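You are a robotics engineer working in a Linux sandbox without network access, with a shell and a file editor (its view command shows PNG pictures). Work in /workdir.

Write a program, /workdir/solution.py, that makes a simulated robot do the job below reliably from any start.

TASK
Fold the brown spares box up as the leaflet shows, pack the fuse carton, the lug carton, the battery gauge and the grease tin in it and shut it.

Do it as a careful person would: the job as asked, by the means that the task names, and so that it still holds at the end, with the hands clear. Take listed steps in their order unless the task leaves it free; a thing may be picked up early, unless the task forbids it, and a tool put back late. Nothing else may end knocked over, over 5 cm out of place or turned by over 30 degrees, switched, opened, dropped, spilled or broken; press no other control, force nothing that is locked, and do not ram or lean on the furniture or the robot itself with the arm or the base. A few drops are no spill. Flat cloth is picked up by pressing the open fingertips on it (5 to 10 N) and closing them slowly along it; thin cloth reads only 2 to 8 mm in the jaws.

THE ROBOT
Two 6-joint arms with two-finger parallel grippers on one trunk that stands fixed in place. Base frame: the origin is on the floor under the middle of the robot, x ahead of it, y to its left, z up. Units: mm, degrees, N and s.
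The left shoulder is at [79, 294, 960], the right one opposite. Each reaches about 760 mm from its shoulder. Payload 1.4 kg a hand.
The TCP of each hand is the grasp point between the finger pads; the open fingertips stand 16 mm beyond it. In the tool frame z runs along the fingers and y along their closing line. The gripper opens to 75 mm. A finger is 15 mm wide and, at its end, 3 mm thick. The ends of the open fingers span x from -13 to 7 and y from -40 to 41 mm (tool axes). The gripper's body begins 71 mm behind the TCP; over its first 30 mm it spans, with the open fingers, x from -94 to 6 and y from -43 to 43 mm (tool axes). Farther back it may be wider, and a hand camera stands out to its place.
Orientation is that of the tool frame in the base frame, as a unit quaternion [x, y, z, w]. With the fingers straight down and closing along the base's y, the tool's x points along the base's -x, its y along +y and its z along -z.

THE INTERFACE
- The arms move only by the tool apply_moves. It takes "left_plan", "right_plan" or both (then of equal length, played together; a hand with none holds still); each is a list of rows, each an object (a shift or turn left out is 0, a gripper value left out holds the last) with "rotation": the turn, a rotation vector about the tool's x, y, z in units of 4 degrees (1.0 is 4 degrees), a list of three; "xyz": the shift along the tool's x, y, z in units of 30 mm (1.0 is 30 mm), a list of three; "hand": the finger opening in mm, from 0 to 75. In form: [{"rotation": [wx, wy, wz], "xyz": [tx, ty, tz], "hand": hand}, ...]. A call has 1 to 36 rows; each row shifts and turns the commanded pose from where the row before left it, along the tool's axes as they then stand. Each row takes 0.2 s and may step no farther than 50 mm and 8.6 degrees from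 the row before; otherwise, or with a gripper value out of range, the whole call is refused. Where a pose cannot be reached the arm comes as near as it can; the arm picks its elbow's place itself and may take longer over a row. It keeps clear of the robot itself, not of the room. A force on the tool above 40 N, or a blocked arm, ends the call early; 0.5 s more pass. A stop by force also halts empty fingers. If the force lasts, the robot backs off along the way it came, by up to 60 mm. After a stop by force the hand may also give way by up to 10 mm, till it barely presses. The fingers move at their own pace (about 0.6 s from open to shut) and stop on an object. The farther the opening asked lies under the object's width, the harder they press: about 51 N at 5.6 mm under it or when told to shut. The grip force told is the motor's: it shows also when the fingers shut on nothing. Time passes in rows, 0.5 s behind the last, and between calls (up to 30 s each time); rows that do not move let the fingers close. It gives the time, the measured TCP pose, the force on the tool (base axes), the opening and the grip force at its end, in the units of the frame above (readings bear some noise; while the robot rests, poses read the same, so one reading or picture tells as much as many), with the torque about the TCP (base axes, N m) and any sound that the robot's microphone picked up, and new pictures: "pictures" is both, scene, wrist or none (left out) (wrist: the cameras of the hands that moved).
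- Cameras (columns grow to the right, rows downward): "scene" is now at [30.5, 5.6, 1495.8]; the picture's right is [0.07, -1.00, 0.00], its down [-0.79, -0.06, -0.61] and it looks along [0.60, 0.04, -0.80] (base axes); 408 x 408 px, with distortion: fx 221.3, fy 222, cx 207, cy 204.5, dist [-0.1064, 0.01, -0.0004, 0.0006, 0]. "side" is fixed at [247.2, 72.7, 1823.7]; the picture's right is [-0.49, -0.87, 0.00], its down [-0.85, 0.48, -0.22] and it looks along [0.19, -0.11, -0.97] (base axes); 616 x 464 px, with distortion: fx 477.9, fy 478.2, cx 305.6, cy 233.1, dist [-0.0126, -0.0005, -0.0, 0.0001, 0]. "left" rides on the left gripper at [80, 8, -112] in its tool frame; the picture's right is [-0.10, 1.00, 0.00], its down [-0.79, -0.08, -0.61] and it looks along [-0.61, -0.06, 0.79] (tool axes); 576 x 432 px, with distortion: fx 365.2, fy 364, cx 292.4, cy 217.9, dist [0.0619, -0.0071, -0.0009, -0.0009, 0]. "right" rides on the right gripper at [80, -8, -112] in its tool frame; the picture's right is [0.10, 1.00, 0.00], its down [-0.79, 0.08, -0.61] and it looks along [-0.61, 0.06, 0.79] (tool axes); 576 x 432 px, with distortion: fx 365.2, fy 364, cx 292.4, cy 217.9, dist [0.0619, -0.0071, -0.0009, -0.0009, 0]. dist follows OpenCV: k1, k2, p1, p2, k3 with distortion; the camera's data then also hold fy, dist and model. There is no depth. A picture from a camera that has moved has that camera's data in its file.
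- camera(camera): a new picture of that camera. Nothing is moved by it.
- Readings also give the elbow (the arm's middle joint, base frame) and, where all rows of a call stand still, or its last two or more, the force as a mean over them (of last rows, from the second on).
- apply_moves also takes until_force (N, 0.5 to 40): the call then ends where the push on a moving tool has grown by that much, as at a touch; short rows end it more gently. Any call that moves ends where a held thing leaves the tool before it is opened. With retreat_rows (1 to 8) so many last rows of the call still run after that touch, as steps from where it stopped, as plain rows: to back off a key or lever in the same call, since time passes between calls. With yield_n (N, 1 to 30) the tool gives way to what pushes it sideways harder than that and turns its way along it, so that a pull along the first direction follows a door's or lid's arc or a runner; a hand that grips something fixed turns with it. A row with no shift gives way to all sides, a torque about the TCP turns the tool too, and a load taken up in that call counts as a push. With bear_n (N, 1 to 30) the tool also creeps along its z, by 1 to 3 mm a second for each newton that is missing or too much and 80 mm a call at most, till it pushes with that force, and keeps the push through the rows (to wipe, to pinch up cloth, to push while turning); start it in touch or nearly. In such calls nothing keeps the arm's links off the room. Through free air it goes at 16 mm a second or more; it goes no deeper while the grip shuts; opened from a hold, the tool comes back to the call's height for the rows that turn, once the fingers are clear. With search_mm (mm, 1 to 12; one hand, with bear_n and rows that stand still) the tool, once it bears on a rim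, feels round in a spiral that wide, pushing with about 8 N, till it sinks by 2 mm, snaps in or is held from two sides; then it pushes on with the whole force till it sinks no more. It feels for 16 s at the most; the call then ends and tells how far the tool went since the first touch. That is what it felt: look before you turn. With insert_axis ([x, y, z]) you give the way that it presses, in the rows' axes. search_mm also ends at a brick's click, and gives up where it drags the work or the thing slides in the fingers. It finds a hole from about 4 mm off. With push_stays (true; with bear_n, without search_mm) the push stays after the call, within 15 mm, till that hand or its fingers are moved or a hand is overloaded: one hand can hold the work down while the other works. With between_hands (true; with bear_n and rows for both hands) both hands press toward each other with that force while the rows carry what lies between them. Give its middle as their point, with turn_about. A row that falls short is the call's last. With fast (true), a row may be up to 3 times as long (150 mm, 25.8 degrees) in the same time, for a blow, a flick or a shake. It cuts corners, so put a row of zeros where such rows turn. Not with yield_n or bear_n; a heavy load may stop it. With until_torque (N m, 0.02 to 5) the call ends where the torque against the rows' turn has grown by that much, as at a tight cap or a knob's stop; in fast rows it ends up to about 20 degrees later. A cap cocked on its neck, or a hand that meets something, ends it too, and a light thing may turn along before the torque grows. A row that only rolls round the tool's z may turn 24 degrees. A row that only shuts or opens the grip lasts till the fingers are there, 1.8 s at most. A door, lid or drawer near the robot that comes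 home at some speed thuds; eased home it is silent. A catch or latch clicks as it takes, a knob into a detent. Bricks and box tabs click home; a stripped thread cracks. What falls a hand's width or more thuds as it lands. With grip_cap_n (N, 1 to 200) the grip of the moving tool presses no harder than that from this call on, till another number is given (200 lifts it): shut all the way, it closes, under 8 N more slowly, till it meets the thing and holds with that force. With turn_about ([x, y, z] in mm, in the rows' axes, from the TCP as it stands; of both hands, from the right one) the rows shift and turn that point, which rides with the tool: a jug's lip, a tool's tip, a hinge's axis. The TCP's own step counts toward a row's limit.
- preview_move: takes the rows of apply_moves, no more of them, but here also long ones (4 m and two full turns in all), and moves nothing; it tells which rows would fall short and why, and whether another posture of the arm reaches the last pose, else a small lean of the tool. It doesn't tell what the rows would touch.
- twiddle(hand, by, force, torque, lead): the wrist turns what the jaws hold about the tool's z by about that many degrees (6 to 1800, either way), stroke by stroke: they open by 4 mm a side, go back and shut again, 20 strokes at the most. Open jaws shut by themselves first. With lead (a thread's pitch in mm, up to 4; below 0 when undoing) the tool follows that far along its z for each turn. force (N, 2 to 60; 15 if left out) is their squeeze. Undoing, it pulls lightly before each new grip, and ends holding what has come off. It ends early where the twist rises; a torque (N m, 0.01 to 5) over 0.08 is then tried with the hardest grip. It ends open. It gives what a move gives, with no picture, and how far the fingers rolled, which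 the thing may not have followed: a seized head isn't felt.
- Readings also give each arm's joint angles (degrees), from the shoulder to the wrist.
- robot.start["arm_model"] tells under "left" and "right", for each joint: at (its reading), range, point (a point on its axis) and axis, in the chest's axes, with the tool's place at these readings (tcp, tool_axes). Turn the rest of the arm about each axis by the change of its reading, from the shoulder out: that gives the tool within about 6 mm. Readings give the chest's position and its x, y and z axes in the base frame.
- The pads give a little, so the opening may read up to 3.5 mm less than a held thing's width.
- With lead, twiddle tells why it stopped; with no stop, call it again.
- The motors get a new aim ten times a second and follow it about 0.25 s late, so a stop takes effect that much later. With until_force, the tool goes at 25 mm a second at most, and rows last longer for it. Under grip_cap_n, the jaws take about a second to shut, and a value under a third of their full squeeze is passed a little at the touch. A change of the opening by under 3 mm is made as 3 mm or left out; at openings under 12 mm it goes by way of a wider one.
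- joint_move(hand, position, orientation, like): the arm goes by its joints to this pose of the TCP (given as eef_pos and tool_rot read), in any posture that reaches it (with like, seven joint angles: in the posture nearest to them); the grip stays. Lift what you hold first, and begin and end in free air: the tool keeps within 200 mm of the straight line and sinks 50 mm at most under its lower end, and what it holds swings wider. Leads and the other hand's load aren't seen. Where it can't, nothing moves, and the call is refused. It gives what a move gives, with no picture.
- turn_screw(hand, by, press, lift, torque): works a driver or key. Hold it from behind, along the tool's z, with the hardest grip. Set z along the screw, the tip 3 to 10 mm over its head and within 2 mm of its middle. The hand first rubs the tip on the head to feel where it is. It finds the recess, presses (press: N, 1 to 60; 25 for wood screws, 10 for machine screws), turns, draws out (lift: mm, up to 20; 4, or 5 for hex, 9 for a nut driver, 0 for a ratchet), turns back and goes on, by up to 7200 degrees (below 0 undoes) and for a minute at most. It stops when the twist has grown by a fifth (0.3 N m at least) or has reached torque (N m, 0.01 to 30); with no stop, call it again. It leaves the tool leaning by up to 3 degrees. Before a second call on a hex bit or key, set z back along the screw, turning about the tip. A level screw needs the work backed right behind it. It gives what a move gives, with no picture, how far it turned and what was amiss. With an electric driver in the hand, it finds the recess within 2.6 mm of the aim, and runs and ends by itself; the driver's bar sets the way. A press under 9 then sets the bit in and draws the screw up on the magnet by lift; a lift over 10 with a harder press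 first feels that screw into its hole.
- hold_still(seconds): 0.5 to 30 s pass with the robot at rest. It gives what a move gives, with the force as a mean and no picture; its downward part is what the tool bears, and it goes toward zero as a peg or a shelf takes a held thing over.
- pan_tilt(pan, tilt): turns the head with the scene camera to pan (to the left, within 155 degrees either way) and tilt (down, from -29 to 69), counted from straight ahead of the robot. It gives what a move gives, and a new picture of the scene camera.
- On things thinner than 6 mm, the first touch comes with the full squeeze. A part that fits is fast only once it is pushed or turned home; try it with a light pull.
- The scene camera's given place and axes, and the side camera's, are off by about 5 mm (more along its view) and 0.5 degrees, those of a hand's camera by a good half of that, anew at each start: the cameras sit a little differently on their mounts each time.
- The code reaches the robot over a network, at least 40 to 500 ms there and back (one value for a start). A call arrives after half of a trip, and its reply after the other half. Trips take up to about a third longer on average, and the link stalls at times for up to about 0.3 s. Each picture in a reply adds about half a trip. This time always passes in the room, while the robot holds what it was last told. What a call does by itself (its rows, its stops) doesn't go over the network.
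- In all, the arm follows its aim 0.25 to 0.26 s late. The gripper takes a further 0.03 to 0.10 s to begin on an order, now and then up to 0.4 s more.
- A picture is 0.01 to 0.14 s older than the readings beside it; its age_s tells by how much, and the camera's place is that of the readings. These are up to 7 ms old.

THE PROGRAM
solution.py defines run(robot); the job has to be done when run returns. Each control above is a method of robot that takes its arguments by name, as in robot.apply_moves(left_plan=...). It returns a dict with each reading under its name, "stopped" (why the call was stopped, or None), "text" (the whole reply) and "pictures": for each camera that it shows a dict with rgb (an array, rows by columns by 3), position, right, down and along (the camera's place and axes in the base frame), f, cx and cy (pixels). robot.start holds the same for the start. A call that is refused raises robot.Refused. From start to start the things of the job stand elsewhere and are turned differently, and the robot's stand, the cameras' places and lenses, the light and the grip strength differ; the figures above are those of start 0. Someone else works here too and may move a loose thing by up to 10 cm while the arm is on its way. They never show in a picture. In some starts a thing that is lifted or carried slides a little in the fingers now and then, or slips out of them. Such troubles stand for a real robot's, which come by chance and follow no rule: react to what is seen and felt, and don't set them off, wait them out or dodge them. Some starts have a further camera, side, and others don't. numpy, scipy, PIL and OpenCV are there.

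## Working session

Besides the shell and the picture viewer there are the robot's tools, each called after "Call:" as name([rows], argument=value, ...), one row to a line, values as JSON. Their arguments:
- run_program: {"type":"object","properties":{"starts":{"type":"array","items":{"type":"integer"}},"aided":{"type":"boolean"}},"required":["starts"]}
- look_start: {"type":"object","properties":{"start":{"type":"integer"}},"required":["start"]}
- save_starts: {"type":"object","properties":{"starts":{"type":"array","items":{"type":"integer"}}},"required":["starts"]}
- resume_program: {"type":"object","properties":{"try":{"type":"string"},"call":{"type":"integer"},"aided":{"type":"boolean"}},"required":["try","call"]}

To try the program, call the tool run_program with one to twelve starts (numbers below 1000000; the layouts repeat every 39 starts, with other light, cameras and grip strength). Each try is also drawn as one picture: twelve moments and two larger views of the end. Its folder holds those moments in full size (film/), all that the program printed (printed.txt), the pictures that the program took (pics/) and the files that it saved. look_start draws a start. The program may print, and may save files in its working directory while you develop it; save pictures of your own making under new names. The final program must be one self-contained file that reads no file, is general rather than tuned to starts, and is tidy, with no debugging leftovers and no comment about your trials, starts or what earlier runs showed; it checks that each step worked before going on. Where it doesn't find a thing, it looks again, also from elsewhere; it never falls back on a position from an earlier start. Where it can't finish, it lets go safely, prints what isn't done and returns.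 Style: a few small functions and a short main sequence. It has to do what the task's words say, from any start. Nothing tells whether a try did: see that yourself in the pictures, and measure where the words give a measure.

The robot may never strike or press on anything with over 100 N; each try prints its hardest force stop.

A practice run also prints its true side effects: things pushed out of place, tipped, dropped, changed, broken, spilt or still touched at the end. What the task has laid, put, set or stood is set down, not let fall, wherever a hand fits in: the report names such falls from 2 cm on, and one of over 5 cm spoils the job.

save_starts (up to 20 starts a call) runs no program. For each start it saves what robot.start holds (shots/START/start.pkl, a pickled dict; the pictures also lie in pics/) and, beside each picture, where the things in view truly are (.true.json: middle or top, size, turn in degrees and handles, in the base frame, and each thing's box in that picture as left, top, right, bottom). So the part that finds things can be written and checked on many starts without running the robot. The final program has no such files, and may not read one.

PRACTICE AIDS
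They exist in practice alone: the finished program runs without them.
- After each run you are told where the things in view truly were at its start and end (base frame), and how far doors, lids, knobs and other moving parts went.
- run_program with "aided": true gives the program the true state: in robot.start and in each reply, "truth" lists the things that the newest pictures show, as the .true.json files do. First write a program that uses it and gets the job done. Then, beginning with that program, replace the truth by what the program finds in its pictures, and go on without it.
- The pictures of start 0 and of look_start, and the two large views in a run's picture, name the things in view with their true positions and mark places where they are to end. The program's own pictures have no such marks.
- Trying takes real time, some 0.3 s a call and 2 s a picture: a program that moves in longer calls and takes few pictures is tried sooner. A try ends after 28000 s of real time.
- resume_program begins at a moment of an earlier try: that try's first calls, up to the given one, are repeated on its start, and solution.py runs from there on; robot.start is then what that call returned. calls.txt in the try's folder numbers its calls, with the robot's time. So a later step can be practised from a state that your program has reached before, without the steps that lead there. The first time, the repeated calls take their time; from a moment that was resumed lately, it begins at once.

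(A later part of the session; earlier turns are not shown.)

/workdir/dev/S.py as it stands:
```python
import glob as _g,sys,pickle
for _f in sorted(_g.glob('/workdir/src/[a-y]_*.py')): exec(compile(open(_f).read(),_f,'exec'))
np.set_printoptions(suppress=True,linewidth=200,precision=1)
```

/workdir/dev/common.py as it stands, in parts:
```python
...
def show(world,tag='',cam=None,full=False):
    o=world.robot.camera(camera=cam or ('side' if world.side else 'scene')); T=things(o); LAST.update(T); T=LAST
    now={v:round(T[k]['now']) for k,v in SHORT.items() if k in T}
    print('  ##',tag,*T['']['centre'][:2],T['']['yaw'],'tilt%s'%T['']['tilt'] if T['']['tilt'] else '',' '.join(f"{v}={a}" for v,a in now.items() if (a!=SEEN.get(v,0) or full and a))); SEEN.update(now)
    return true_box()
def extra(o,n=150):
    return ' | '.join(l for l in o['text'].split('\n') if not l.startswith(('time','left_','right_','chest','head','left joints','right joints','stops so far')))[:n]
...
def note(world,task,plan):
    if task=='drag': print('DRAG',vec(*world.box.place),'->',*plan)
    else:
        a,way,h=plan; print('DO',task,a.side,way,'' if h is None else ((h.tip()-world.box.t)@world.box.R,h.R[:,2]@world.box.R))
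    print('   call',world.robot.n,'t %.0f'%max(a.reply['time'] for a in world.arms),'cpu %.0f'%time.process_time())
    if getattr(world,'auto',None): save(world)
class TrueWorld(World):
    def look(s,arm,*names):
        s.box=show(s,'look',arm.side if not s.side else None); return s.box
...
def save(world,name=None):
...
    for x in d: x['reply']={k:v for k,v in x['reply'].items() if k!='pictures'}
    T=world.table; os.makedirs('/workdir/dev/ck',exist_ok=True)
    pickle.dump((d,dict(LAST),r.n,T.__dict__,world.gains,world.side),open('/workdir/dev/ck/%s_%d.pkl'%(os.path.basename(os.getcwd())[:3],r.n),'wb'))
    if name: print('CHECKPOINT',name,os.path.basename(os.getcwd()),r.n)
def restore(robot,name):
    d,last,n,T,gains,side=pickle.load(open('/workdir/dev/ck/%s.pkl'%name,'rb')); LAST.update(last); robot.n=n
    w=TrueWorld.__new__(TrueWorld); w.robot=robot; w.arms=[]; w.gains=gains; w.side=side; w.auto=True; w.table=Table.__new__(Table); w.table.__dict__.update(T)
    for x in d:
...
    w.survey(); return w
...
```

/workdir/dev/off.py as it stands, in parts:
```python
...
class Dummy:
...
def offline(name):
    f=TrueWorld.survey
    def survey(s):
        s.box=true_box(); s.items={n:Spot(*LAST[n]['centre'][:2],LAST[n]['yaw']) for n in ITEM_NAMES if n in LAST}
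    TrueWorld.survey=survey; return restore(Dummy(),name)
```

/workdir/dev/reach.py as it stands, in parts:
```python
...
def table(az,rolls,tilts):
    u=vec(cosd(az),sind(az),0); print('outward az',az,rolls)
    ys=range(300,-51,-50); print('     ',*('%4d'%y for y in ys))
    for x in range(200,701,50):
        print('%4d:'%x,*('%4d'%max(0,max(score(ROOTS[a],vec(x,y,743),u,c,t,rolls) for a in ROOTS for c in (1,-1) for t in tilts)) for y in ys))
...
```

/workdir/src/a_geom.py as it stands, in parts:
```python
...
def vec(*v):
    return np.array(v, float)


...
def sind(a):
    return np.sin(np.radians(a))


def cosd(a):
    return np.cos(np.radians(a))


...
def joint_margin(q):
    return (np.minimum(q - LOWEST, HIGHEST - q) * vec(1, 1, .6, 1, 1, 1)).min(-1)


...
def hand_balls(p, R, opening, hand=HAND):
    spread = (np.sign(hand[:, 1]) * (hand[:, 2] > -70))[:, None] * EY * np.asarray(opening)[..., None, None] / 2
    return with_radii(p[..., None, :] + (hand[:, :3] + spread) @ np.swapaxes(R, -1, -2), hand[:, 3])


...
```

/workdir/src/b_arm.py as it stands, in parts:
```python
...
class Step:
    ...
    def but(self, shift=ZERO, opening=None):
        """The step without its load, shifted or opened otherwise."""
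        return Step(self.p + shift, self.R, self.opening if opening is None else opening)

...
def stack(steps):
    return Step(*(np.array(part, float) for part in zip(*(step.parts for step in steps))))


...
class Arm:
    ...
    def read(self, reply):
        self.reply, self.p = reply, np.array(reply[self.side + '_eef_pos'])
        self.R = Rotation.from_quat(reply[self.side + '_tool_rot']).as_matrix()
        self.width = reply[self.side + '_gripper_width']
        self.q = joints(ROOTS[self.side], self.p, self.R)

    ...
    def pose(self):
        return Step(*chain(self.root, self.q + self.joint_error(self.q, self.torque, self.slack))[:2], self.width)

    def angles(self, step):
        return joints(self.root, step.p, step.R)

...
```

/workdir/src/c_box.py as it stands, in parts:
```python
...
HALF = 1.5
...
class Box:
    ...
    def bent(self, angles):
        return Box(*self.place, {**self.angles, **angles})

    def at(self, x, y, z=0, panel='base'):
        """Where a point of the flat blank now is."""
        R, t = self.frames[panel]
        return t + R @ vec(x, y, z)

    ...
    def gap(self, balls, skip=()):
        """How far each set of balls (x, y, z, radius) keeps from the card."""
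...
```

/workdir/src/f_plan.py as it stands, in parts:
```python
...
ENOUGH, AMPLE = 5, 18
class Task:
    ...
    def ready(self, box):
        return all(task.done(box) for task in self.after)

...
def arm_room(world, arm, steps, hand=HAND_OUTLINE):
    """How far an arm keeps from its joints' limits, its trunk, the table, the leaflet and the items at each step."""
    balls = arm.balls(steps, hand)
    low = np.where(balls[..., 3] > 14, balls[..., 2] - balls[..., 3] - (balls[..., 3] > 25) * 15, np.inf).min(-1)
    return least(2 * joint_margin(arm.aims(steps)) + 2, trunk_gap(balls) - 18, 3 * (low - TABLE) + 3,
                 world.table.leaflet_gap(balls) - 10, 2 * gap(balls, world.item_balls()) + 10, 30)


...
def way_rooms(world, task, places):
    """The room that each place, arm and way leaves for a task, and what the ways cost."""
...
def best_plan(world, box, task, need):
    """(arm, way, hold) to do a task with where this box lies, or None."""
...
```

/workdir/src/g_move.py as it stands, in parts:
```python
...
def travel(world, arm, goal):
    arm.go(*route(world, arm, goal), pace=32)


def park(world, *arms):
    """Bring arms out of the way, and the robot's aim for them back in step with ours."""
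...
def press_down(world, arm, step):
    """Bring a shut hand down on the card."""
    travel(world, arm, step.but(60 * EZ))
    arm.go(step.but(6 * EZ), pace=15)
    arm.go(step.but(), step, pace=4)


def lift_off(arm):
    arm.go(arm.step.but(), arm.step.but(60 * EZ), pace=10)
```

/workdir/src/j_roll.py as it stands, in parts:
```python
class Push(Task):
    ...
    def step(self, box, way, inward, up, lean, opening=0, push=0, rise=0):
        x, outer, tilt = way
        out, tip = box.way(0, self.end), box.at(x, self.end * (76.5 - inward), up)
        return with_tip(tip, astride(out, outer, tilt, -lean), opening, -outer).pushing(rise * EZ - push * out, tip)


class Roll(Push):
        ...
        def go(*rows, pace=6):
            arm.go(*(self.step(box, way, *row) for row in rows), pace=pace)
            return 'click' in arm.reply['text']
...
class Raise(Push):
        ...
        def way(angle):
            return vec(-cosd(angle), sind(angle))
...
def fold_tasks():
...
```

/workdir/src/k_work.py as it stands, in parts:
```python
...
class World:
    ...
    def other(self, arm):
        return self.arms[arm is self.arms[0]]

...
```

```bash
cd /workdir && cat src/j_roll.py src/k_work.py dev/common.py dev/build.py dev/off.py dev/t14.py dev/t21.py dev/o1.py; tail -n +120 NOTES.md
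```

```text
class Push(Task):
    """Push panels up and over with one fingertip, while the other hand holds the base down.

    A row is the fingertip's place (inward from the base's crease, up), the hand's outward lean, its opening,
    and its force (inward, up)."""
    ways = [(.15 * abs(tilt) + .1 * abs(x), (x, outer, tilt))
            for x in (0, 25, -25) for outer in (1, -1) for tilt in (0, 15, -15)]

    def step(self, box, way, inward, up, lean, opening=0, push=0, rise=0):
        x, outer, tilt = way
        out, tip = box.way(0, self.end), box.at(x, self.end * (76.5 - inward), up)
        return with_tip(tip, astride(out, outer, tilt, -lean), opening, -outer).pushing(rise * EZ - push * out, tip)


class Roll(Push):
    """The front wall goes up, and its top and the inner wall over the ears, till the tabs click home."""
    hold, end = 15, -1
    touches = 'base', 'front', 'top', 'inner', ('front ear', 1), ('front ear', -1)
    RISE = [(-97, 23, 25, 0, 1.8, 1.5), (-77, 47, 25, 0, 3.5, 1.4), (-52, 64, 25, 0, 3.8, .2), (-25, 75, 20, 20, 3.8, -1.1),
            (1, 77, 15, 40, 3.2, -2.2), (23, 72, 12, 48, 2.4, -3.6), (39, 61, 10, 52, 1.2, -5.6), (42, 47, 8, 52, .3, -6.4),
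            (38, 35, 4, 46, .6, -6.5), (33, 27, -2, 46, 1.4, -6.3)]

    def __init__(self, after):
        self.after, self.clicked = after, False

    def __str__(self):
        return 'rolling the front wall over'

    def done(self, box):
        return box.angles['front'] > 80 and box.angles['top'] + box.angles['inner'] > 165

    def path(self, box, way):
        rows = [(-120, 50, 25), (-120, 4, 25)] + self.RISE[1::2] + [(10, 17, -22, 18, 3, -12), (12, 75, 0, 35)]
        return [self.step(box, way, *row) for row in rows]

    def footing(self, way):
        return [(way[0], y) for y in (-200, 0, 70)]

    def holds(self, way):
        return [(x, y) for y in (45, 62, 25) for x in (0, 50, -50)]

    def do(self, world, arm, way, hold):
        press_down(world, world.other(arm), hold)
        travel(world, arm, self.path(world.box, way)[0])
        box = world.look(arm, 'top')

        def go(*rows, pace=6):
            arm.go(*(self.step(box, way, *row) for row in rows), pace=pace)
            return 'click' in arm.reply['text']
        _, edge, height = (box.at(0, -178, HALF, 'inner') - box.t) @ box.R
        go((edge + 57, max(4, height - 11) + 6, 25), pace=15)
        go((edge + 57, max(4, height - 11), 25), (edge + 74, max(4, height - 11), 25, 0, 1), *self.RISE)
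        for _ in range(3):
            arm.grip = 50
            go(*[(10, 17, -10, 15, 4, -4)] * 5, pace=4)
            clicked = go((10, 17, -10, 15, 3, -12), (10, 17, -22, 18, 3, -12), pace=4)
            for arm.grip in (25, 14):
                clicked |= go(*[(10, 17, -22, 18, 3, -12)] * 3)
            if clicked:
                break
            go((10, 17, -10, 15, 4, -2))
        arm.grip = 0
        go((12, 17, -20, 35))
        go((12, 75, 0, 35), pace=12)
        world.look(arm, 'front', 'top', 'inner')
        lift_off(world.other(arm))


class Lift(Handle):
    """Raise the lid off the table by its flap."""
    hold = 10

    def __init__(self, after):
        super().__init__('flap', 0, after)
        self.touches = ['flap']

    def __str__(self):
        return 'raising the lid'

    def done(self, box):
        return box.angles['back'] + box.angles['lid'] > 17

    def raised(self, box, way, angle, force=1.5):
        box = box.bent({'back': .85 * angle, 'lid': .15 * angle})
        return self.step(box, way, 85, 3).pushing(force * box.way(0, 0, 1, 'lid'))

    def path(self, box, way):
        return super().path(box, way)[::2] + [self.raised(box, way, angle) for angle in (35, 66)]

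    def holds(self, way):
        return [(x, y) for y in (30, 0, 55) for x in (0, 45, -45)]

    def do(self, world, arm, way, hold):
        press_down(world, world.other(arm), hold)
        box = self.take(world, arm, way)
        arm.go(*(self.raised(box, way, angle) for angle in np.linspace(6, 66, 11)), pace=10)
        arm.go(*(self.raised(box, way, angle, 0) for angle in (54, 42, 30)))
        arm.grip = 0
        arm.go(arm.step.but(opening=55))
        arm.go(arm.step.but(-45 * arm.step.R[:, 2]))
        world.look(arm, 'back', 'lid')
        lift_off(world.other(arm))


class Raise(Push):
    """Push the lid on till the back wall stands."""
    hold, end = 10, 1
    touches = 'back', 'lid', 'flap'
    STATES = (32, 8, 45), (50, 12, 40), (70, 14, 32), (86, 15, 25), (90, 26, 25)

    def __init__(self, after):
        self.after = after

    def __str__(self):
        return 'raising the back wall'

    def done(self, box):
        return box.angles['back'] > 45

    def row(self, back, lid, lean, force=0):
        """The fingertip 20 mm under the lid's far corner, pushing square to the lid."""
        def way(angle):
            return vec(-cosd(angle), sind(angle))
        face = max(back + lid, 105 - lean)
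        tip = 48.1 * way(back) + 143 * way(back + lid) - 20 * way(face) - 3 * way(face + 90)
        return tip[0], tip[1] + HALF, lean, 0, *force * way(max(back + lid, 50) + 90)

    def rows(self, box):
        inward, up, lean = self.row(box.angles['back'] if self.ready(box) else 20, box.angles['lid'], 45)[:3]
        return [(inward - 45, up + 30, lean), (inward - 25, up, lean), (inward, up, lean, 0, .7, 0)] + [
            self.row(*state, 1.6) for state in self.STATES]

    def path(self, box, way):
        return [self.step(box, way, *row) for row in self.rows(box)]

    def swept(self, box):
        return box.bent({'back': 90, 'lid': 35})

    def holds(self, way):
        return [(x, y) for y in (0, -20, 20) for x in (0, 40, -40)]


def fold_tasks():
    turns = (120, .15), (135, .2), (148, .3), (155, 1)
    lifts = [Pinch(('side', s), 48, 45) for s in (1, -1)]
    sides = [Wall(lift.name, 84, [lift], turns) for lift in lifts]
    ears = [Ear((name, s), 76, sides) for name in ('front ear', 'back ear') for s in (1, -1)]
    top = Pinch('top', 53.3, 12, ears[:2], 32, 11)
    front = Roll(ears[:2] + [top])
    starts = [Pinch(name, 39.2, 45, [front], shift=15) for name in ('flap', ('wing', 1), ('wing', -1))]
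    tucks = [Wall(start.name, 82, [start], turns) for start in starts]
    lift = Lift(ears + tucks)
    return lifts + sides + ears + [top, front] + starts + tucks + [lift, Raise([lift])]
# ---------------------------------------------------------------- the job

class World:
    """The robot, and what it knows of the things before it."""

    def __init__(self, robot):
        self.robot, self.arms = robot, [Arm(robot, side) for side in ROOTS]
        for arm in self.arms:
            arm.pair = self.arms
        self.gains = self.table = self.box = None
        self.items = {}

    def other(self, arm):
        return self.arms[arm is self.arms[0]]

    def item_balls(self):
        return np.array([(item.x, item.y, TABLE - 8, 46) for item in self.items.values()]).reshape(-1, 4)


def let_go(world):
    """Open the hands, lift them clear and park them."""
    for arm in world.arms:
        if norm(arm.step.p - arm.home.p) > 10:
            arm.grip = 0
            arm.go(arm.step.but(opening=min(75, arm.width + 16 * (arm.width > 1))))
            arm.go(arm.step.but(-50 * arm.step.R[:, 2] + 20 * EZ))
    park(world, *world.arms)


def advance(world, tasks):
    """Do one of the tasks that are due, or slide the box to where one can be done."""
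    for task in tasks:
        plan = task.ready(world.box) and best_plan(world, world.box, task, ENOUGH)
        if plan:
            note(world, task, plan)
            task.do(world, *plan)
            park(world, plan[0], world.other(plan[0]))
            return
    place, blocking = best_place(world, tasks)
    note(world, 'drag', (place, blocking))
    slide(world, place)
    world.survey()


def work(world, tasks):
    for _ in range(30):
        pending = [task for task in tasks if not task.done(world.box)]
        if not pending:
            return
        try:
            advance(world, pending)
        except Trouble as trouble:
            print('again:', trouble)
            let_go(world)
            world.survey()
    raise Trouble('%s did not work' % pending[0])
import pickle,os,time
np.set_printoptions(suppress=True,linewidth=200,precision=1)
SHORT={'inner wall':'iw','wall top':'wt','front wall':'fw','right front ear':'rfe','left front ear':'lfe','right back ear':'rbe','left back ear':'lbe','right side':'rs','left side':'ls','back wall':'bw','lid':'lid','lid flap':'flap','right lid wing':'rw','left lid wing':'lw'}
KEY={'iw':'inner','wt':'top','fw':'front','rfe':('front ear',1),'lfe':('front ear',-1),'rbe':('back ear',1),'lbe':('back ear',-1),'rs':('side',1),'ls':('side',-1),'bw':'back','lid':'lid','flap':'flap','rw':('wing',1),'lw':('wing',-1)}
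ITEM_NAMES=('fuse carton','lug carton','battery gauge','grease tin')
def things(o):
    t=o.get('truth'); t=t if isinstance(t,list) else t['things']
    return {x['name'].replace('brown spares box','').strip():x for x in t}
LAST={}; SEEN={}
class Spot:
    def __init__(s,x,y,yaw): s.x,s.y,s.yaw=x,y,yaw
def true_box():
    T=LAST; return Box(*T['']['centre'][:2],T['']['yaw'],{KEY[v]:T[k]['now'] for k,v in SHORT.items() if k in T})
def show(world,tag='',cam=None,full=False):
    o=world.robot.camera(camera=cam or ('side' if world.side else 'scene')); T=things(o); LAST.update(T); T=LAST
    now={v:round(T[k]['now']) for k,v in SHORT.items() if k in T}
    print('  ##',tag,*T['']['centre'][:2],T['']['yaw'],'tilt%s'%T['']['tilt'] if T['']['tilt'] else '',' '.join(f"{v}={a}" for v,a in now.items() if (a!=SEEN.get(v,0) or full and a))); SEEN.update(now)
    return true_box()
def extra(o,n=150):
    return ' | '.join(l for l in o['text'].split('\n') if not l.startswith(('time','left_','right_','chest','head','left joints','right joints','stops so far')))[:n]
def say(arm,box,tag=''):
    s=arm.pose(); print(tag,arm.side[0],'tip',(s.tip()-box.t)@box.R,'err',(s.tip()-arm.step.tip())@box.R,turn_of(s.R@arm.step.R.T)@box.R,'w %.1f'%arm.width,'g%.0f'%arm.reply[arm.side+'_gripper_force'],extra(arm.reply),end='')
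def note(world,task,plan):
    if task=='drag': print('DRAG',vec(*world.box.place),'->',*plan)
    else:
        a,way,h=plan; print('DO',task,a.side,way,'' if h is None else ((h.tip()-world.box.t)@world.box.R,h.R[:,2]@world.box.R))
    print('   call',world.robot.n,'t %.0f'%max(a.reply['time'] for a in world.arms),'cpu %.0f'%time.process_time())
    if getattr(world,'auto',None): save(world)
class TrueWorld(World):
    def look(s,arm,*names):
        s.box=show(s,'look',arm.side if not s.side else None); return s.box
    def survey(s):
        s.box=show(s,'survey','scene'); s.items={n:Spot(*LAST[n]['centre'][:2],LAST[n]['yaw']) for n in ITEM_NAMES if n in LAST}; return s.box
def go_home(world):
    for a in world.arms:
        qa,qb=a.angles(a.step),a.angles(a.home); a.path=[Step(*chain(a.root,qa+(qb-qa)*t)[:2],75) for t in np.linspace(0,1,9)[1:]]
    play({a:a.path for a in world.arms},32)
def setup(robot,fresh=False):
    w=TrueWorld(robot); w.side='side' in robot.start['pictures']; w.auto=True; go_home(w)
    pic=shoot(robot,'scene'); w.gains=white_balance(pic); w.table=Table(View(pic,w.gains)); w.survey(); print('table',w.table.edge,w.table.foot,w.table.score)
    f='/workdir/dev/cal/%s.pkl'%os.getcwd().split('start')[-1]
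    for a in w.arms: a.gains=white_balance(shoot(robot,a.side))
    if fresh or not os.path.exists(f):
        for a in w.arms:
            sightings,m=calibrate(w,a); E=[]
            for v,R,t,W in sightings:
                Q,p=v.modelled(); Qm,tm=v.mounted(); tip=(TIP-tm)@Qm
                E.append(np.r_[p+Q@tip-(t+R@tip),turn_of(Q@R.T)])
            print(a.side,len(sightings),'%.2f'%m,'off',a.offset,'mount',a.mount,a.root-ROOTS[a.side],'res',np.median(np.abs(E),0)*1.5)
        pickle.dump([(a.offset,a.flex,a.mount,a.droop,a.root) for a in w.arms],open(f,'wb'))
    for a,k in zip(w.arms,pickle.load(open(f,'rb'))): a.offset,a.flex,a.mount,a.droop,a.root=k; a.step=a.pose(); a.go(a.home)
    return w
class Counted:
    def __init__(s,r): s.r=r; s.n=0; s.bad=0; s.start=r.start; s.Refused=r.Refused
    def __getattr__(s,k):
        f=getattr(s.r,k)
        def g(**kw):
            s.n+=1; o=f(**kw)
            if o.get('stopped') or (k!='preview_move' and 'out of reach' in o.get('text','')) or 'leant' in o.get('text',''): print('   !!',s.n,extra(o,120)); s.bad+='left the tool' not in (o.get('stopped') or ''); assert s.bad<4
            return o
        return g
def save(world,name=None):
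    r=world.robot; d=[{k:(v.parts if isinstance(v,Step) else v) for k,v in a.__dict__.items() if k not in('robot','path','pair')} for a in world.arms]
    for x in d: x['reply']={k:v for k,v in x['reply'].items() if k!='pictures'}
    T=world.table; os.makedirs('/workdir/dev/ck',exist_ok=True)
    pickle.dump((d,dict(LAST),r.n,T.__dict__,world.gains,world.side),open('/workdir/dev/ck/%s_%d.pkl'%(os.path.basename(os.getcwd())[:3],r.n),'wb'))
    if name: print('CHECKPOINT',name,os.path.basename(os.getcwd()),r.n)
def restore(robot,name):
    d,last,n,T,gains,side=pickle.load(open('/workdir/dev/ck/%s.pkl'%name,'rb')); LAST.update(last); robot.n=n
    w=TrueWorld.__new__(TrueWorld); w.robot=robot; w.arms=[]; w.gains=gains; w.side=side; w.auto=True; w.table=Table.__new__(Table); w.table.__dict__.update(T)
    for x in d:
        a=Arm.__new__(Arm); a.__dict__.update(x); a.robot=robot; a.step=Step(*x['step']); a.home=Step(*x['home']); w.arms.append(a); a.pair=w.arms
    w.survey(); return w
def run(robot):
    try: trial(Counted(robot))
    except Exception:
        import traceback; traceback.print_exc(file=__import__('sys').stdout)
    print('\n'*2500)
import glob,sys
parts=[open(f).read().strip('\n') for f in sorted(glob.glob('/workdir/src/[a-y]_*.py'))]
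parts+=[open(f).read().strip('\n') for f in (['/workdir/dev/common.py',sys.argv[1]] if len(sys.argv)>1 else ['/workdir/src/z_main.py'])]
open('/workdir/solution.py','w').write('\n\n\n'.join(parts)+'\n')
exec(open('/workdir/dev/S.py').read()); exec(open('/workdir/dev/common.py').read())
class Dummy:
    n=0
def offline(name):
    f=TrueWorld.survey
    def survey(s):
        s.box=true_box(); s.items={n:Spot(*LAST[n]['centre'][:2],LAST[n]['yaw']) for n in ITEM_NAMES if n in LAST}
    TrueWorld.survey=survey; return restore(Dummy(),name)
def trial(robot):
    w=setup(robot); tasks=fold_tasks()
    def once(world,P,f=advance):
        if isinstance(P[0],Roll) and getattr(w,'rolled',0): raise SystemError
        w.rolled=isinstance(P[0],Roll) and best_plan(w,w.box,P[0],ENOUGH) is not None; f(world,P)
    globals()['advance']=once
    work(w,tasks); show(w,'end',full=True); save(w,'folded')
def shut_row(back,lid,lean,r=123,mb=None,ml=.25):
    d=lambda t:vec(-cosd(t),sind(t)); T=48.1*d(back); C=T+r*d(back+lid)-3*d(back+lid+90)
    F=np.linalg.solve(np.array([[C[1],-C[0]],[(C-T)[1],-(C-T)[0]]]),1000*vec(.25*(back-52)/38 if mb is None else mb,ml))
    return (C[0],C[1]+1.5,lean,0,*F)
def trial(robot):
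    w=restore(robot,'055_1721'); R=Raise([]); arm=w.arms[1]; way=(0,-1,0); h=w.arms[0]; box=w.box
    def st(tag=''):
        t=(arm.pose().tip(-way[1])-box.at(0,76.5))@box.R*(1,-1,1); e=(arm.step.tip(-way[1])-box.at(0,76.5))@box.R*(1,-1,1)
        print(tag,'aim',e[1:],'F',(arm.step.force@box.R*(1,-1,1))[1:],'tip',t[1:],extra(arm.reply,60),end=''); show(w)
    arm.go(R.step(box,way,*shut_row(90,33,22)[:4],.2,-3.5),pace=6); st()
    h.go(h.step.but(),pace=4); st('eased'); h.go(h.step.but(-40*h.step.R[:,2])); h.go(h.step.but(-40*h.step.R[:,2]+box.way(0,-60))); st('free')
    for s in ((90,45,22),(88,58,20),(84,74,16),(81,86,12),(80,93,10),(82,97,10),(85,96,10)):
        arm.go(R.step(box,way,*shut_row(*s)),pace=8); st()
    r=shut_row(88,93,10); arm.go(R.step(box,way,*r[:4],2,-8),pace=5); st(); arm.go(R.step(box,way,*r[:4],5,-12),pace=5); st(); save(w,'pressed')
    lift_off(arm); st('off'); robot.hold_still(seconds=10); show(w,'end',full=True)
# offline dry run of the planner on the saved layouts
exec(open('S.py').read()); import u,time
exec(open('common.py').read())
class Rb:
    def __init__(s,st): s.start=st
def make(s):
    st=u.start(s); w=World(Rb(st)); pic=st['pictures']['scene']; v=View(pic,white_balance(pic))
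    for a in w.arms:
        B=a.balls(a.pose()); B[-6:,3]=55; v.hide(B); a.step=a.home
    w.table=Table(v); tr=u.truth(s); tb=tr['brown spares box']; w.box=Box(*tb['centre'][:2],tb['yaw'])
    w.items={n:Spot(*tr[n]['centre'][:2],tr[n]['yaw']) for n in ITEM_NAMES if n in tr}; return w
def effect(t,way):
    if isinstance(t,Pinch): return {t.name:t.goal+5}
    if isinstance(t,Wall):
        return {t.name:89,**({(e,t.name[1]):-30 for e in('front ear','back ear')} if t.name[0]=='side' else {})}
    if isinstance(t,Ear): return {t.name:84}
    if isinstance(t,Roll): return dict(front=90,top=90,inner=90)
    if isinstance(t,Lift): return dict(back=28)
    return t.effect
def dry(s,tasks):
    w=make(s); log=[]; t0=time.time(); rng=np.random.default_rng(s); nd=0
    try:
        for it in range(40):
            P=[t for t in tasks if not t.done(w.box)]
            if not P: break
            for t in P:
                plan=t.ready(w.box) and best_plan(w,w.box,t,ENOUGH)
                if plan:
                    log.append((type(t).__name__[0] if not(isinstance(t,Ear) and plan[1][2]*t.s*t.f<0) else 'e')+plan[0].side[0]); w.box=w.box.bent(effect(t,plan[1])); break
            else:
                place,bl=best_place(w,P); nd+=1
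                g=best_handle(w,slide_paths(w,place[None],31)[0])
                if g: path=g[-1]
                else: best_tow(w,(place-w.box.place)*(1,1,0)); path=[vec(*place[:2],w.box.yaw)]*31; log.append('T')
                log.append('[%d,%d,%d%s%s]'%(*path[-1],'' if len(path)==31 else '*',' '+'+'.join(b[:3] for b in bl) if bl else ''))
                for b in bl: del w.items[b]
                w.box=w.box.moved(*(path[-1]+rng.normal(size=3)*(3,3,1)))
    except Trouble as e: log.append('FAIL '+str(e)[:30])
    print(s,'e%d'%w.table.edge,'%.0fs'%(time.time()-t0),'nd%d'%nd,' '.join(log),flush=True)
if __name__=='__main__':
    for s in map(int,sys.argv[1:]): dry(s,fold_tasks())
```

```bash
cd /workdir && ls runs | tail -20; ls pics start0 start0/pics; ls runs/056_start0 runs/056_start0/film; sed -n 1,40p runs/056_start0/printed.txt | cut -c1-220; cat shots/0/pics/*scene.true.json | head -c 3500
```

```text
037_start1
038_start1
039_start1
040_start1
041_start1
042_start0
043_start0
044_start0
045_start0
046_start0
047_start0
048_start0
049_start0
050_start0
051_start0
052_start0
053_start0
054_start0
055_start0
056_start0
pics:

start0:
pics

start0/pics:
000_left.json
000_left.png
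000_right.json
000_right.png
000_scene.json
000_scene.png
000_side.json
000_side.png
runs/056_start0:
calls.txt
film
film.png
pics
printed.txt
solution.py

runs/056_start0/film:
00_3777s.png
01_3777s.png
02_3777s.png
03_3810s.png
04_3810s.png
05_3810s.png
06_3810s.png
07_3810s.png
08_3810s.png
09_3847s.png
10_3847s.png
11_3847s.png
  ## survey 436.0 60.0 173.0  iw=98 wt=81 fw=90 rfe=90 lfe=92 rbe=88 lbe=90 rs=90 ls=89 bw=90 lid=23 flap=85 rw=89 lw=91
 aim [ 64.5 154.4] F [ 0.2 -3.5] tip [ 52.9 145.9]   ##  436.0 60.0 173.0  lid=28
eased aim [ 64.5 154.4] F [ 0.2 -3.5] tip [ 52.8 145.7]   ##  446.0 129.0 172.0  bw=73 lid=15
free aim [ 64.5 154.4] F [ 0.2 -3.5] tip [ 53.  145.4]   ##  447.0 166.0 173.0  bw=62 lid=14
 aim [ 84.9 138.7] F [ 0.  -2.9] tip [ 72.7 128.3]   ##  452.0 203.0 173.0  bw=57 lid=13
 aim [ 98.6 120.8] F [-0.2 -2.6] tip [ 86.9 111.6]   ##  456.0 248.0 173.0  bw=48 lid=11
 aim [107.9  98.2] F [-0.6 -2.5] tip [94.6 88.9]   ##  461.0 261.0 173.0  lid=12
 aim [111.6  79.6] F [-0.9 -2.3] tip [51.5 15.6]   ##  462.0 319.0 169.0 tilt15 bw=30 lid=9 flap=97
 aim [113.4  66.8] F [-1.  -2.2] tip [42.9  2. ]   ##  461.0 320.0 168.0 tilt22 flap=96
 aim [116.2  54.3] F [-0.8 -2.1] tip [44.3  0.9]   ##  461.0 320.0 169.0 tilt22 flap=95
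 aim [118.8  50.3] F [-0.5 -2. ] tip [44.3  0.6]   ##  461.0 320.0 169.0 tilt22 
 aim [121.4  50.4] F [ 2. -8.] tip [44.3  1. ]   ##  461.0 321.0 169.0 tilt22 
 aim [121.4  50.4] F [  5. -12.] tip [45.   1.3]   ##  461.0 321.0 169.0 tilt23 bw=31
CHECKPOINT pressed 056_start0 1747
off aim [121.4 110.4] F [-0.  0.] tip [39.7 15.7]   ##  462.0 327.0 169.0 tilt8 bw=34 flap=93
  ## end 462.0 327.0 169.0 tilt8 iw=98 wt=81 fw=90 rfe=90 lfe=92 rbe=88 lbe=90 rs=90 ls=89 bw=34 lid=9 flap=93 rw=89 lw=91
























{"time_s": 0.0, "things": [{"name": "brown spares box", "centre": [416.0, 65.0, 741.0], "size": [193.0, 153.0, 3.0], "yaw": -169.0, "tilt": 0, "foot_top_z": [740.0, 743.0], "box": [179, 220, 224, 271]}, {"name": "fuse carton", "centre": [366.0, 419.0, 749.0], "size": [70.0, 45.0, 18.0], "yaw": 59.0, "tilt": 0, "foot_top_z": [740.0, 758.0], "box": [94, 237, 117, 258]}, {"name": "brown spares box inside", "top": [416.0, 64.0, 743.0], "size": [166.0, 116.0], "yaw": -169.0}, {"name": "lug carton", "centre": [524.0, 359.0, 750.0], "size": [65.0, 48.0, 20.0], "yaw": -31.0, "tilt": 0, "foot_top_z": [740.0, 760.0]}, {"name": "battery gauge", "centre": [457.0, -380.0, 750.0], "size": [58.0, 42.0, 20.0], "yaw": 108.0, "tilt": 0, "foot_top_z": [740.0, 760.0], "box": [307, 233, 326, 248]}, {"name": "grease tin", "centre": [522.0, -293.0, 749.0], "size": [50.0, 50.0, 19.0], "yaw": 139.0, "tilt": 0, "foot_top_z": [740.0, 759.0], "box": [285, 218, 299, 231]}, {"name": "brown spares box inner wall", "centre": [385.0, 217.0, 741.0], "handles": [[382.0, 233.0, 741.0]], "moves": "turns", "axis": [0.98, 0.2, 0.0], "pivot": [390.0, 194.0, 741.0], "now": 0.0, "shut_open": [90.0, 0.0], "box": [151, 228, 165, 272]}, {"name": "brown spares box wall top", "centre": [390.0, 191.0, 741.0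], "moves": "turns", "axis": [0.98, 0.2, 0.0], "pivot": [391.0, 188.0, 741.0], "now": -0.0, "shut_open": [90.0, 0.0], "box": [164, 226, 166, 272]}, {"name": "brown spares box front wall", "centre": [396.0, 164.0, 741.0], "moves": "turns", "axis": [0.98, 0.2, 0.0], "pivot": [401.0, 140.0, 741.0], "now": -0.0, "shut_open": [90.0, 0.0], "box": [166, 223, 181, 273]}, {"name": "brown spares box right front ear", "centre": [277.0, 142.0, 741.0], "handles": [[277.0, 165.0, 741.0]], "moves": "turns", "axis": [0.98, 0.2, 0.0], "pivot": [282.0, 113.0, 741.0], "now": -0.0, "shut_open": [90.0, 0.0], "box": [164, 271, 182, 286]}, {"name": "brown spares box right side", "centre": [297.0, 42.0, 741.0], "moves": "turns", "axis": [-0.2, 0.98, 0.0], "pivot": [321.0, 46.0, 741.0], "now": 0.0, "shut_open": [90.0, 0.0], "box": [182, 265, 226, 285]}, {"name": "brown spares box left front ear", "centre": [514.0, 189.0, 741.0], "handles": [[500.0, 210.0, 741.0]], "moves": "turns", "axis": [0.98, 0.2, 0.0], "pivot": [520.0, 161.0, 741.0], "now": -0.0, "shut_open": [90.0, 0.0], "box": [165, 215, 179, 226]}, {"name": "brown spares box left side", "centre": [534.0, 89.0, 741.0], "moves": "turns", "axis": [0.2, -0.98, 0.0], "pivot": [510.0, 84.0, 741.0], "now": 0.0, "shut_open": [90.0, 0.0], "box": [179, 211, 215, 225]}, {"name": "brown spares box back wall", "centre": [435.0, -33.0, 741.0], "moves": "turns", "axis": [-0.98, -0.2, 0.0], "pivot": [431.0, -10.0, 741.0], "now": -0.0, "shut_open": [90.0, 0.0], "box": [216, 219, 238, 266]}, {"name": "brown spares box right back ear", "centre": [317.0, -57.0, 741.0], "handles": [[325.0, -76.0, 741.0]], "moves": "turns", "axis": [-0.98, -0.2, 0.0], "pivot": [311.0, -30.0, 741.0], "now": 0.0, "shut_open": [90.0, 0.0], "box": [224, 265, 240, 279]}, {"name":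 "brown spares box left back ear", "centre": [553.0, -9.0, 741.0], "handles": [[548.0, -31.0, 741.0]], "moves": "turns", "axis": [-0.98, -0.2, 0.0], "pivot": [549.0, 17.0, 741.0], "now": 0.0, "shut_open": [90.0, 0.0], "box": [214, 210, 229, 220]}]}
```

View /workdir/runs/056_start0/film.png

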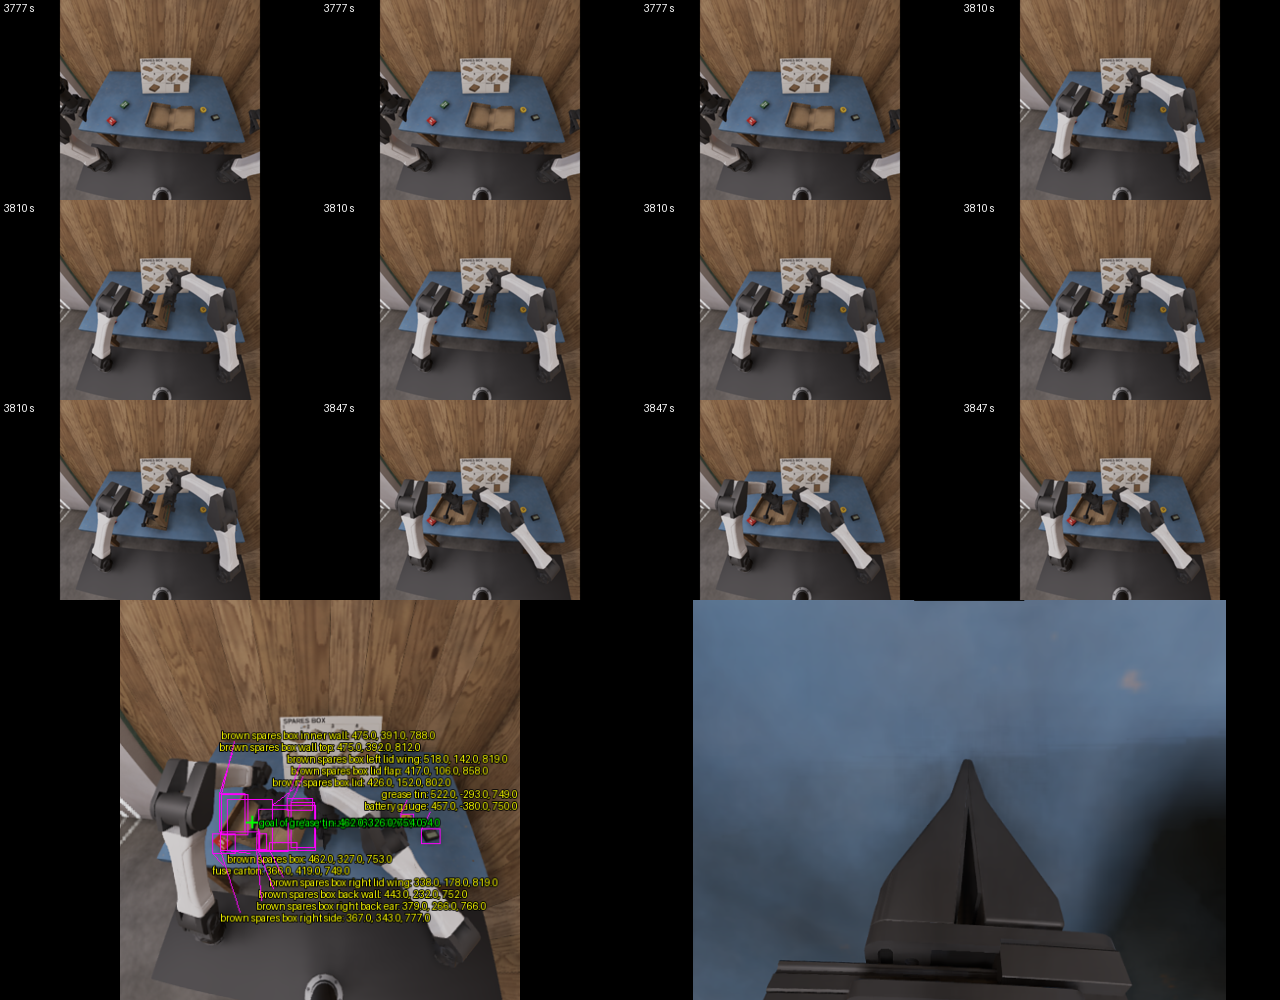

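View /workdir/start0/pics/000_scene.png

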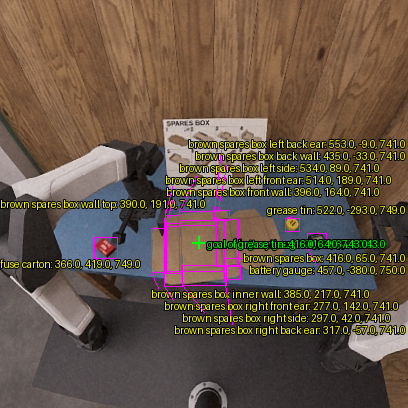

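```bash
cd /workdir && python3 - <<'E'
import re
s=open('src/j_roll.py').read()
i=s.index('class Raise(Push):'); j=s.index('def fold_tasks():')
s=s[:i]+'''def slope(angle):
    """A direction (inward, up), counted from straight out behind the box."""
    return vec(-cosd(angle), sind(angle))


def ridge(back, lid):
    """The corner between the lid and its flap (inward, up)."""
    return vec(0, HALF) + 48.1 * slope(back) + 143 * slope(back + lid)


class Raise(Push):
    """Push the lid on till the back wall stands."""
    hold, end = 10, 1
    touches = 'back', 'lid', 'flap'
    STATES = (32, 8, 45), (50, 12, 40), (70, 14, 32), (86, 15, 25), (90, 26, 25)

    def __init__(self, after):
        self.after = after

    def __str__(self):
        return 'raising the back wall'

    def done(self, box):
        return box.angles['back'] > 42

    def row(self, back, lid, lean, force=0):
        """The fingertip 20 mm under the ridge, pushing square to the lid."""
        face = max(back + lid, 105 - lean)
        tip = ridge(back, lid) - 20 * slope(face) - 3 * slope(face + 90)
        return *tip, lean, 0, *force * slope(max(back + lid, 50) + 90)

    def rows(self, box):
        inward, up, lean = self.row(box.angles['back'] if self.ready(box) else 20, box.angles['lid'], 45)[:3]
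        return [(inward - 45, up + 30, lean), (inward - 25, up, lean), (inward, up, lean, 0, .7, 0)] + [
            self.row(*state, 1.6) for state in self.STATES]

    def path(self, box, way):
        return [self.step(box, way, *row) for row in self.rows(box)]

    def swept(self, box):
        return box.bent({'back': 90, 'lid': 35})

    def holds(self, way):
        return [(x, y) for y in (0, -20, 20) for x in (0, 40, -40)]

    def do(self, world, arm, way, hold):
        press_down(world, world.other(arm), hold)
        travel(world, arm, self.path(world.box, way)[0])
        box = world.look(arm, 'back', 'lid')
        arm.go(*self.path(box, way), pace=8)
        arm.go(*(self.step(box, way, *self.row(*state)) for state in self.STATES[3:0:-1]))
        arm.go(arm.step.but(box.way(0, 35, 25)))
        world.look(arm, 'back', 'lid')
        lift_off(world.other(arm))


class Shut(Raise):
    """Bring the lid over with its ridge between the open fingers; the front finger tucks the flap in."""
    touches = 'back', 'lid', 'flap', 'top', 'inner', 'front', ('wing', 1), ('wing', -1)
    OVER = (70, 14, 48, 26, 1.6, 0), (86, 16, 33, 26, 1.6, -1), (90, 26, 20, 26, .5, -5)
    DOWN = (90, 38, 10, 26, 0, -4), (89, 50, 0, 30, 0, -3)
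    TUCK = [(128, 92, -12, 36, -.5, -2.5), (132, 63, -25, 42, -1.5, -2.5), (137, 56, -18, 42, -1, -3),
            (147, 56, -8, 46, 0, -4), (152, 54, 4, 42, 0, -8)]

    def __str__(self):
        return 'shutting the lid'

    def done(self, box):
        return box.angles['back'] + box.angles['lid'] > 172

    def row(self, back, lid, lean, opening, *force):
        return *ridge(back, lid) + (opening + 3) * cosd(back + lid - 90 + lean) * slope(back + lid + 90), lean, opening, *force

    def rows(self, box):
        start = self.row(*((box.angles['back'], box.angles['lid']) if self.ready(box) else (52, 10)), 55, 26)
        return [(*start[:2] + 45 * slope(35), *start[2:]), start] + [
            self.row(*state) for state in self.OVER + self.DOWN] + self.TUCK

    def holds(self, way):
        return [(0, y) for y in (0, -20, 20)]


'''+s[j:]
open('src/j_roll.py','w').write(s)
E
cat > dev/t22.py <<'E'
def trial(robot):
    w=restore(robot,'054_1701'); R=Raise([]); S=Shut([])
    plan=best_plan(w,w.box,R,ENOUGH); note(w,R,plan); R.do(w,*plan); park(w,plan[0],w.other(plan[0])); w.survey()
    plan=best_plan(w,w.box,S,ENOUGH); note(w,S,plan); arm,way,hold=plan; h=w.other(arm); box=w.box
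    def st(tag=''):
        t=(arm.pose().tip(-way[1])-box.at(0,76.5))@box.R*(1,-1,1); e=(arm.step.tip(-way[1])-box.at(0,76.5))@box.R*(1,-1,1)
        print(tag,'aim',e[1:],'F',(arm.step.force@box.R*(1,-1,1))[1:],'tip',t[1:],extra(arm.reply,60),end=''); show(w)
    press_down(w,h,hold); P=S.path(box,way); travel(w,arm,P[0]); box=w.look(arm); P=S.path(box,way); save(w,'hover')
    for s in P[:5]: arm.go(s,pace=8); st()
    h.go(h.step.but(),pace=4); st('eased'); h.go(h.step.but(-55*h.step.R[:,2])); w.box=box.bent({'back':90,'lid':30}); park(w,h); st('free'); save(w,'free')
    for s in P[5:]: arm.go(s,pace=6); st()
    save(w,'pressed')
    lift_off(arm); st('off'); robot.hold_still(seconds=10); show(w,'end',full=True)
E
cd dev && cat > o2.py <<'E'
exec(open('off.py').read())
w=offline('054_1701'); R=Raise([]); S=Shut([])
p=best_plan(w,w.box,R,ENOUGH); print(p[0].side,p[1])
w.box=w.box.bent({'back':52,'lid':10})
print(np.array([r+(0,)*(6-len(r)) for r in map(tuple,S.rows(w.box))]))
print(way_rooms(w,S,vec(*w.box.place)[None])[0].max(2)); p=best_plan(w,w.box,S,ENOUGH); print(p and (p[0].side,p[1],(p[2].tip()-w.box.t)@w.box.R,p[2].R[:,2]@w.box.R))
E
python3 o2.py
```

```text
right (0, -1, 0)
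[[-110.8  203.6   55.    26.     0.     0. ]
 [ -73.9  177.8   55.    26.     0.     0. ]
 [ -10.   191.2   48.    26.     1.6    0. ]
 [  46.4  185.1   33.    26.     1.6   -1. ]
 [  80.8  169.3   20.    26.     0.5   -5. ]
 [ 103.3  150.3   10.    26.     0.    -4. ]
 [ 121.3  127.1    0.    30.     0.    -3. ]
 [ 128.    92.   -12.    36.    -0.5   -2.5]
 [ 132.    63.   -25.    42.    -1.5   -2.5]
 [ 137.    56.   -18.    42.    -1.    -3. ]
 [ 147.    56.    -8.    46.     0.    -4. ]
 [ 152.    54.     4.    42.     0.    -8. ]]
[[-99. -99.]]
None
```

```bash
cd /workdir/dev && cat >> o2.py <<'E'
for way in ((0,-1,0),(0,1,0)):
    P=stack(S.path(w.box,way)); print(way, w.box.gap(hand_balls(*P.parts[:3]),S.touches))
    for a in w.arms: print(a.side,joint_margin(a.angles(P)),arm_room(w,a,P)); print(a.angles(P)[[0,4,8,11]])
E
python3 o2.py | tail -32
```

```text
 [  80.8  169.3   20.    26.     0.5   -5. ]
 [ 103.3  150.3   10.    26.     0.    -4. ]
 [ 121.3  127.1    0.    30.     0.    -3. ]
 [ 128.    92.   -12.    36.    -0.5   -2.5]
 [ 132.    63.   -25.    42.    -1.5   -2.5]
 [ 137.    56.   -18.    42.    -1.    -3. ]
 [ 147.    56.    -8.    46.     0.    -4. ]
 [ 152.    54.     4.    42.     0.    -8. ]]
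[[-99. -99.]]
None
(0, -1, 0) [185.8 143.  128.8 126.8 127.1 114.4  87.6  55.8  34.1  29.1  29.1  28. ]
left [-74.6 -72.1 -66.8 -47.4 -27.7 -14.4   9.   24.1  30.1  29.1  26.7  23. ] [-153.7 -148.7 -140.2  -99.8  -54.7  -29.4   16.    30.    30.    30.    30.    30. ]
[[-56.3 108.2 -43.5 162.6  32.3 -63.8]
 [-36.7  79.1  -4.6 115.7  17.3 -31.2]
 [-16.7  49.8  72.2  53.5 -24.6 -10.7]
 [-25.1  56.6  60.3  64.4   3.8 -18.1]]
right [ 34.   35.5  44.7  31.3  13.8 -10.4 -21.  -32.4 -45.9 -38.7 -28.7 -17.6] [ 30.   30.   30.   30.   29.9 -18.8 -40.1 -61.5 -89.8 -74.4 -55.3 -32.3]
[[  2.   23.7 102.1  41.6  54.   15.5]
 [ 34.8  52.8  45.   68.6  14.8  43.6]
 [ 47.2 110.3 -43.5 133.9 -14.3  56.9]
 [ 43.1  91.5  -7.4  92.9   2.6  50.2]]
(0, 1, 0) [186.7 144.1 129.8 127.6 127.6 115.7  89.   56.9  34.9  29.6  29.2  28. ]
left [-77.6 -75.2 -62.8 -35.4 -24.6 -31.7 -38.  -43.4 -48.6 -46.6 -43.8 -39.6] [-159.8 -155.1 -132.6  -77.   -38.2  -52.1  -64.2  -74.9  -85.6  -81.5  -75.4  -67.7]
[[-62.7 107.6 -43.5 165.6  27.5 111.4]
 [-42.7  47.   54.9  90.1  16.1 142.6]
 [-19.2  30.5 105.9  38.  -24.4 166.6]
 [-29.4  36.6  96.6  48.4   3.7 157.6]]
right [-41.6 -30.8 -19.  -13.5 -10.   -7.3  -7.  -21.2 -39.2 -27.4 -13.3  -3.8] [-82.1 -60.6 -37.6 -26.3 -18.2 -13.1 -12.5 -40.9 -78.  -53.8 -24.4  -6.3]
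[[   5.1    4.   127.5   31.9   53.2 -159.6]
 [  43.2   32.7   79.3   52.3   12.6 -128. ]
 [  54.8  101.4  -26.2  127.2  -11.5 -115.9]
 [  51.1   69.2   36.2   71.2    2.1 -121.8]]
```

```bash
cd /workdir/dev && cat > o3.py <<'E'
exec(open('off.py').read())
w=offline('054_1701'); R=Raise([]); S=Shut([]); w.box=w.box.bent({'back':52,'lid':10}); w.items={}
w.table.edge=150; w.table.foot=w.table.foot+(300,0,0)
for x in (340,380,420,460,500):
    print('x',x)
    for y in range(-300,51,50):
        places=np.array([(x,y,a) for a in range(0,360,15)],float)
        r=way_rooms(w,S,places)[0][:,1].max(1); print('%5d'%y,' '.join('%2d'%v if v>0 else ' .' for v in r))
print('     ',' '.join('%2d'%(a//15) for a in range(0,360,15)))
E
python3 o3.py
```

```text
x 340
 -300  .  . 12  6  2  0  .  0  2  6 13  .  .  .  .  .  .  .  .  .  .  .  .  .
 -250  .  .  .  2  2  0  .  0  2  9 25  6  .  .  .  .  .  .  .  .  .  .  .  .
 -200  .  .  .  2  2  0  .  .  2  9 25 26  .  .  .  .  .  .  .  .  .  .  .  .
 -150  .  .  .  .  2  0  .  .  2  9 25 30 21  .  .  .  .  .  .  .  .  .  .  .
 -100  .  .  .  .  2  0  .  .  .  2 16 30 30  8  .  .  .  .  .  .  .  .  .  .
  -50  .  .  .  .  0  0  .  .  .  .  . 13 30 30  .  .  .  .  .  .  .  .  .  .
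    0  .  .  .  .  .  0  .  .  .  .  .  .  7 26  1  .  .  .  .  .  .  .  .  .
   50  .  .  .  .  .  0  .  .  .  .  .  .  .  . 14  .  .  .  .  .  .  .  .  .
x 380
 -300  .  . 23 24  5  2  .  2  5 24 24  .  .  .  .  .  .  .  .  .  .  .  .  .
 -250  .  .  3 24  5  2  2  2  5 24 30 11  .  .  .  .  .  .  .  .  .  .  .  .
 -200  .  .  . 21  5  2  2  .  3 23 30 30  .  .  .  .  .  .  .  .  .  .  .  .
 -150  .  .  .  4  2  2  2  1  .  8 25 30 21  .  .  .  .  .  .  .  .  .  .  .
 -100  .  .  .  .  2  2  2  .  .  .  6 27 30  2  .  .  .  .  .  .  .  .  .  .
  -50  .  .  .  .  2  2  2  .  .  .  .  2 30 26  .  .  .  .  .  .  .  .  .  .
    0  .  .  .  .  .  2  .  .  .  .  .  .  . 30  .  .  .  .  .  .  .  .  .  .
   50  .  .  .  .  .  2  .  .  .  .  .  .  .  .  7  .  .  .  .  .  .  .  .  .
x 420
 -300  .  . 30 30 15  1  .  1 14 30 30  .  .  .  .  .  .  .  .  .  .  .  .  .
 -250  .  . 12 30 22  5  .  .  6 25 30 16  .  .  .  .  .  .  .  .  .  .  .  .
 -200  .  .  . 30 22  5  .  .  . 10 29 30  .  .  .  .  .  .  .  .  .  .  .  .
 -150  .  .  . 17 22  5  .  .  .  . 13 30 21  .  .  .  .  .  .  .  .  .  .  .
 -100  .  .  .  . 22  3  .  .  .  .  . 17 30  .  .  .  .  .  .  .  .  .  .  .
  -50  .  .  .  . 21  2  .  .  .  .  .  . 21 18  .  .  .  .  .  .  .  .  .  .
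    0  .  .  .  .  8  .  .  .  .  .  .  .  . 27  .  .  .  .  .  .  .  .  .  .
   50  .  .  .  .  .  .  .  .  .  .  .  .  .  .  .  .  .  .  .  .  .  .  .  .
x 460
 -300  .  . 30 23  .  .  .  .  . 22 30  .  .  .  .  .  .  .  .  .  .  .  .  .
 -250  .  . 22 30  7  .  .  .  .  7 30 21  .  .  .  .  .  .  .  .  .  .  .  .
 -200  .  .  . 30 15  .  .  .  .  . 17 30  .  .  .  .  .  .  .  .  .  .  .  .
 -150  .  .  . 30 19  .  .  .  .  .  . 26 19  .  .  .  .  .  .  .  .  .  .  .
 -100  .  .  .  8 21  .  .  .  .  .  .  . 30  .  .  .  .  .  .  .  .  .  .  .
  -50  .  .  .  . 18  .  .  .  .  .  .  .  .  3  .  .  .  .  .  .  .  .  .  .
    0  .  .  .  .  .  .  .  .  .  .  .  .  .  .  .  .  .  .  .  .  .  .  .  .
   50  .  .  .  .  .  .  .  .  .  .  .  .  .  .  .  .  .  .  .  .  .  .  .  .
x 500
 -300  .  . 30  .  .  .  .  .  .  . 30  .  .  .  .  .  .  .  .  .  .  .  .  .
 -250  .  . 30 11  .  .  .  .  .  . 15 24  .  .  .  .  .  .  .  .  .  .  .  .
 -200  .  .  2 22  .  .  .  .  .  .  . 30  .  .  .  .  .  .  .  .  .  .  .  .
 -150  .  .  . 29  .  .  .  .  .  .  .  . 13  .  .  .  .  .  .  .  .  .  .  .
 -100  .  .  . 18  .  .  .  .  .  .  .  . 14  .  .  .  .  .  .  .  .  .  .  .
  -50  .  .  .  .  .  .  .  .  .  .  .  .  .  .  .  .  .  .  .  .  .  .  .  .
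    0  .  .  .  .  .  .  .  .  .  .  .  .  .  .  .  .  .  .  .  .  .  .  .  .
   50  .  .  .  .  .  .  .  .  .  .  .  .  .  .  .  .  .  .  .  .  .  .  .  .
       0  1  2  3  4  5  6  7  8  9 10 11 12 13 14 15 16 17 18 19 20 21 22 23
```

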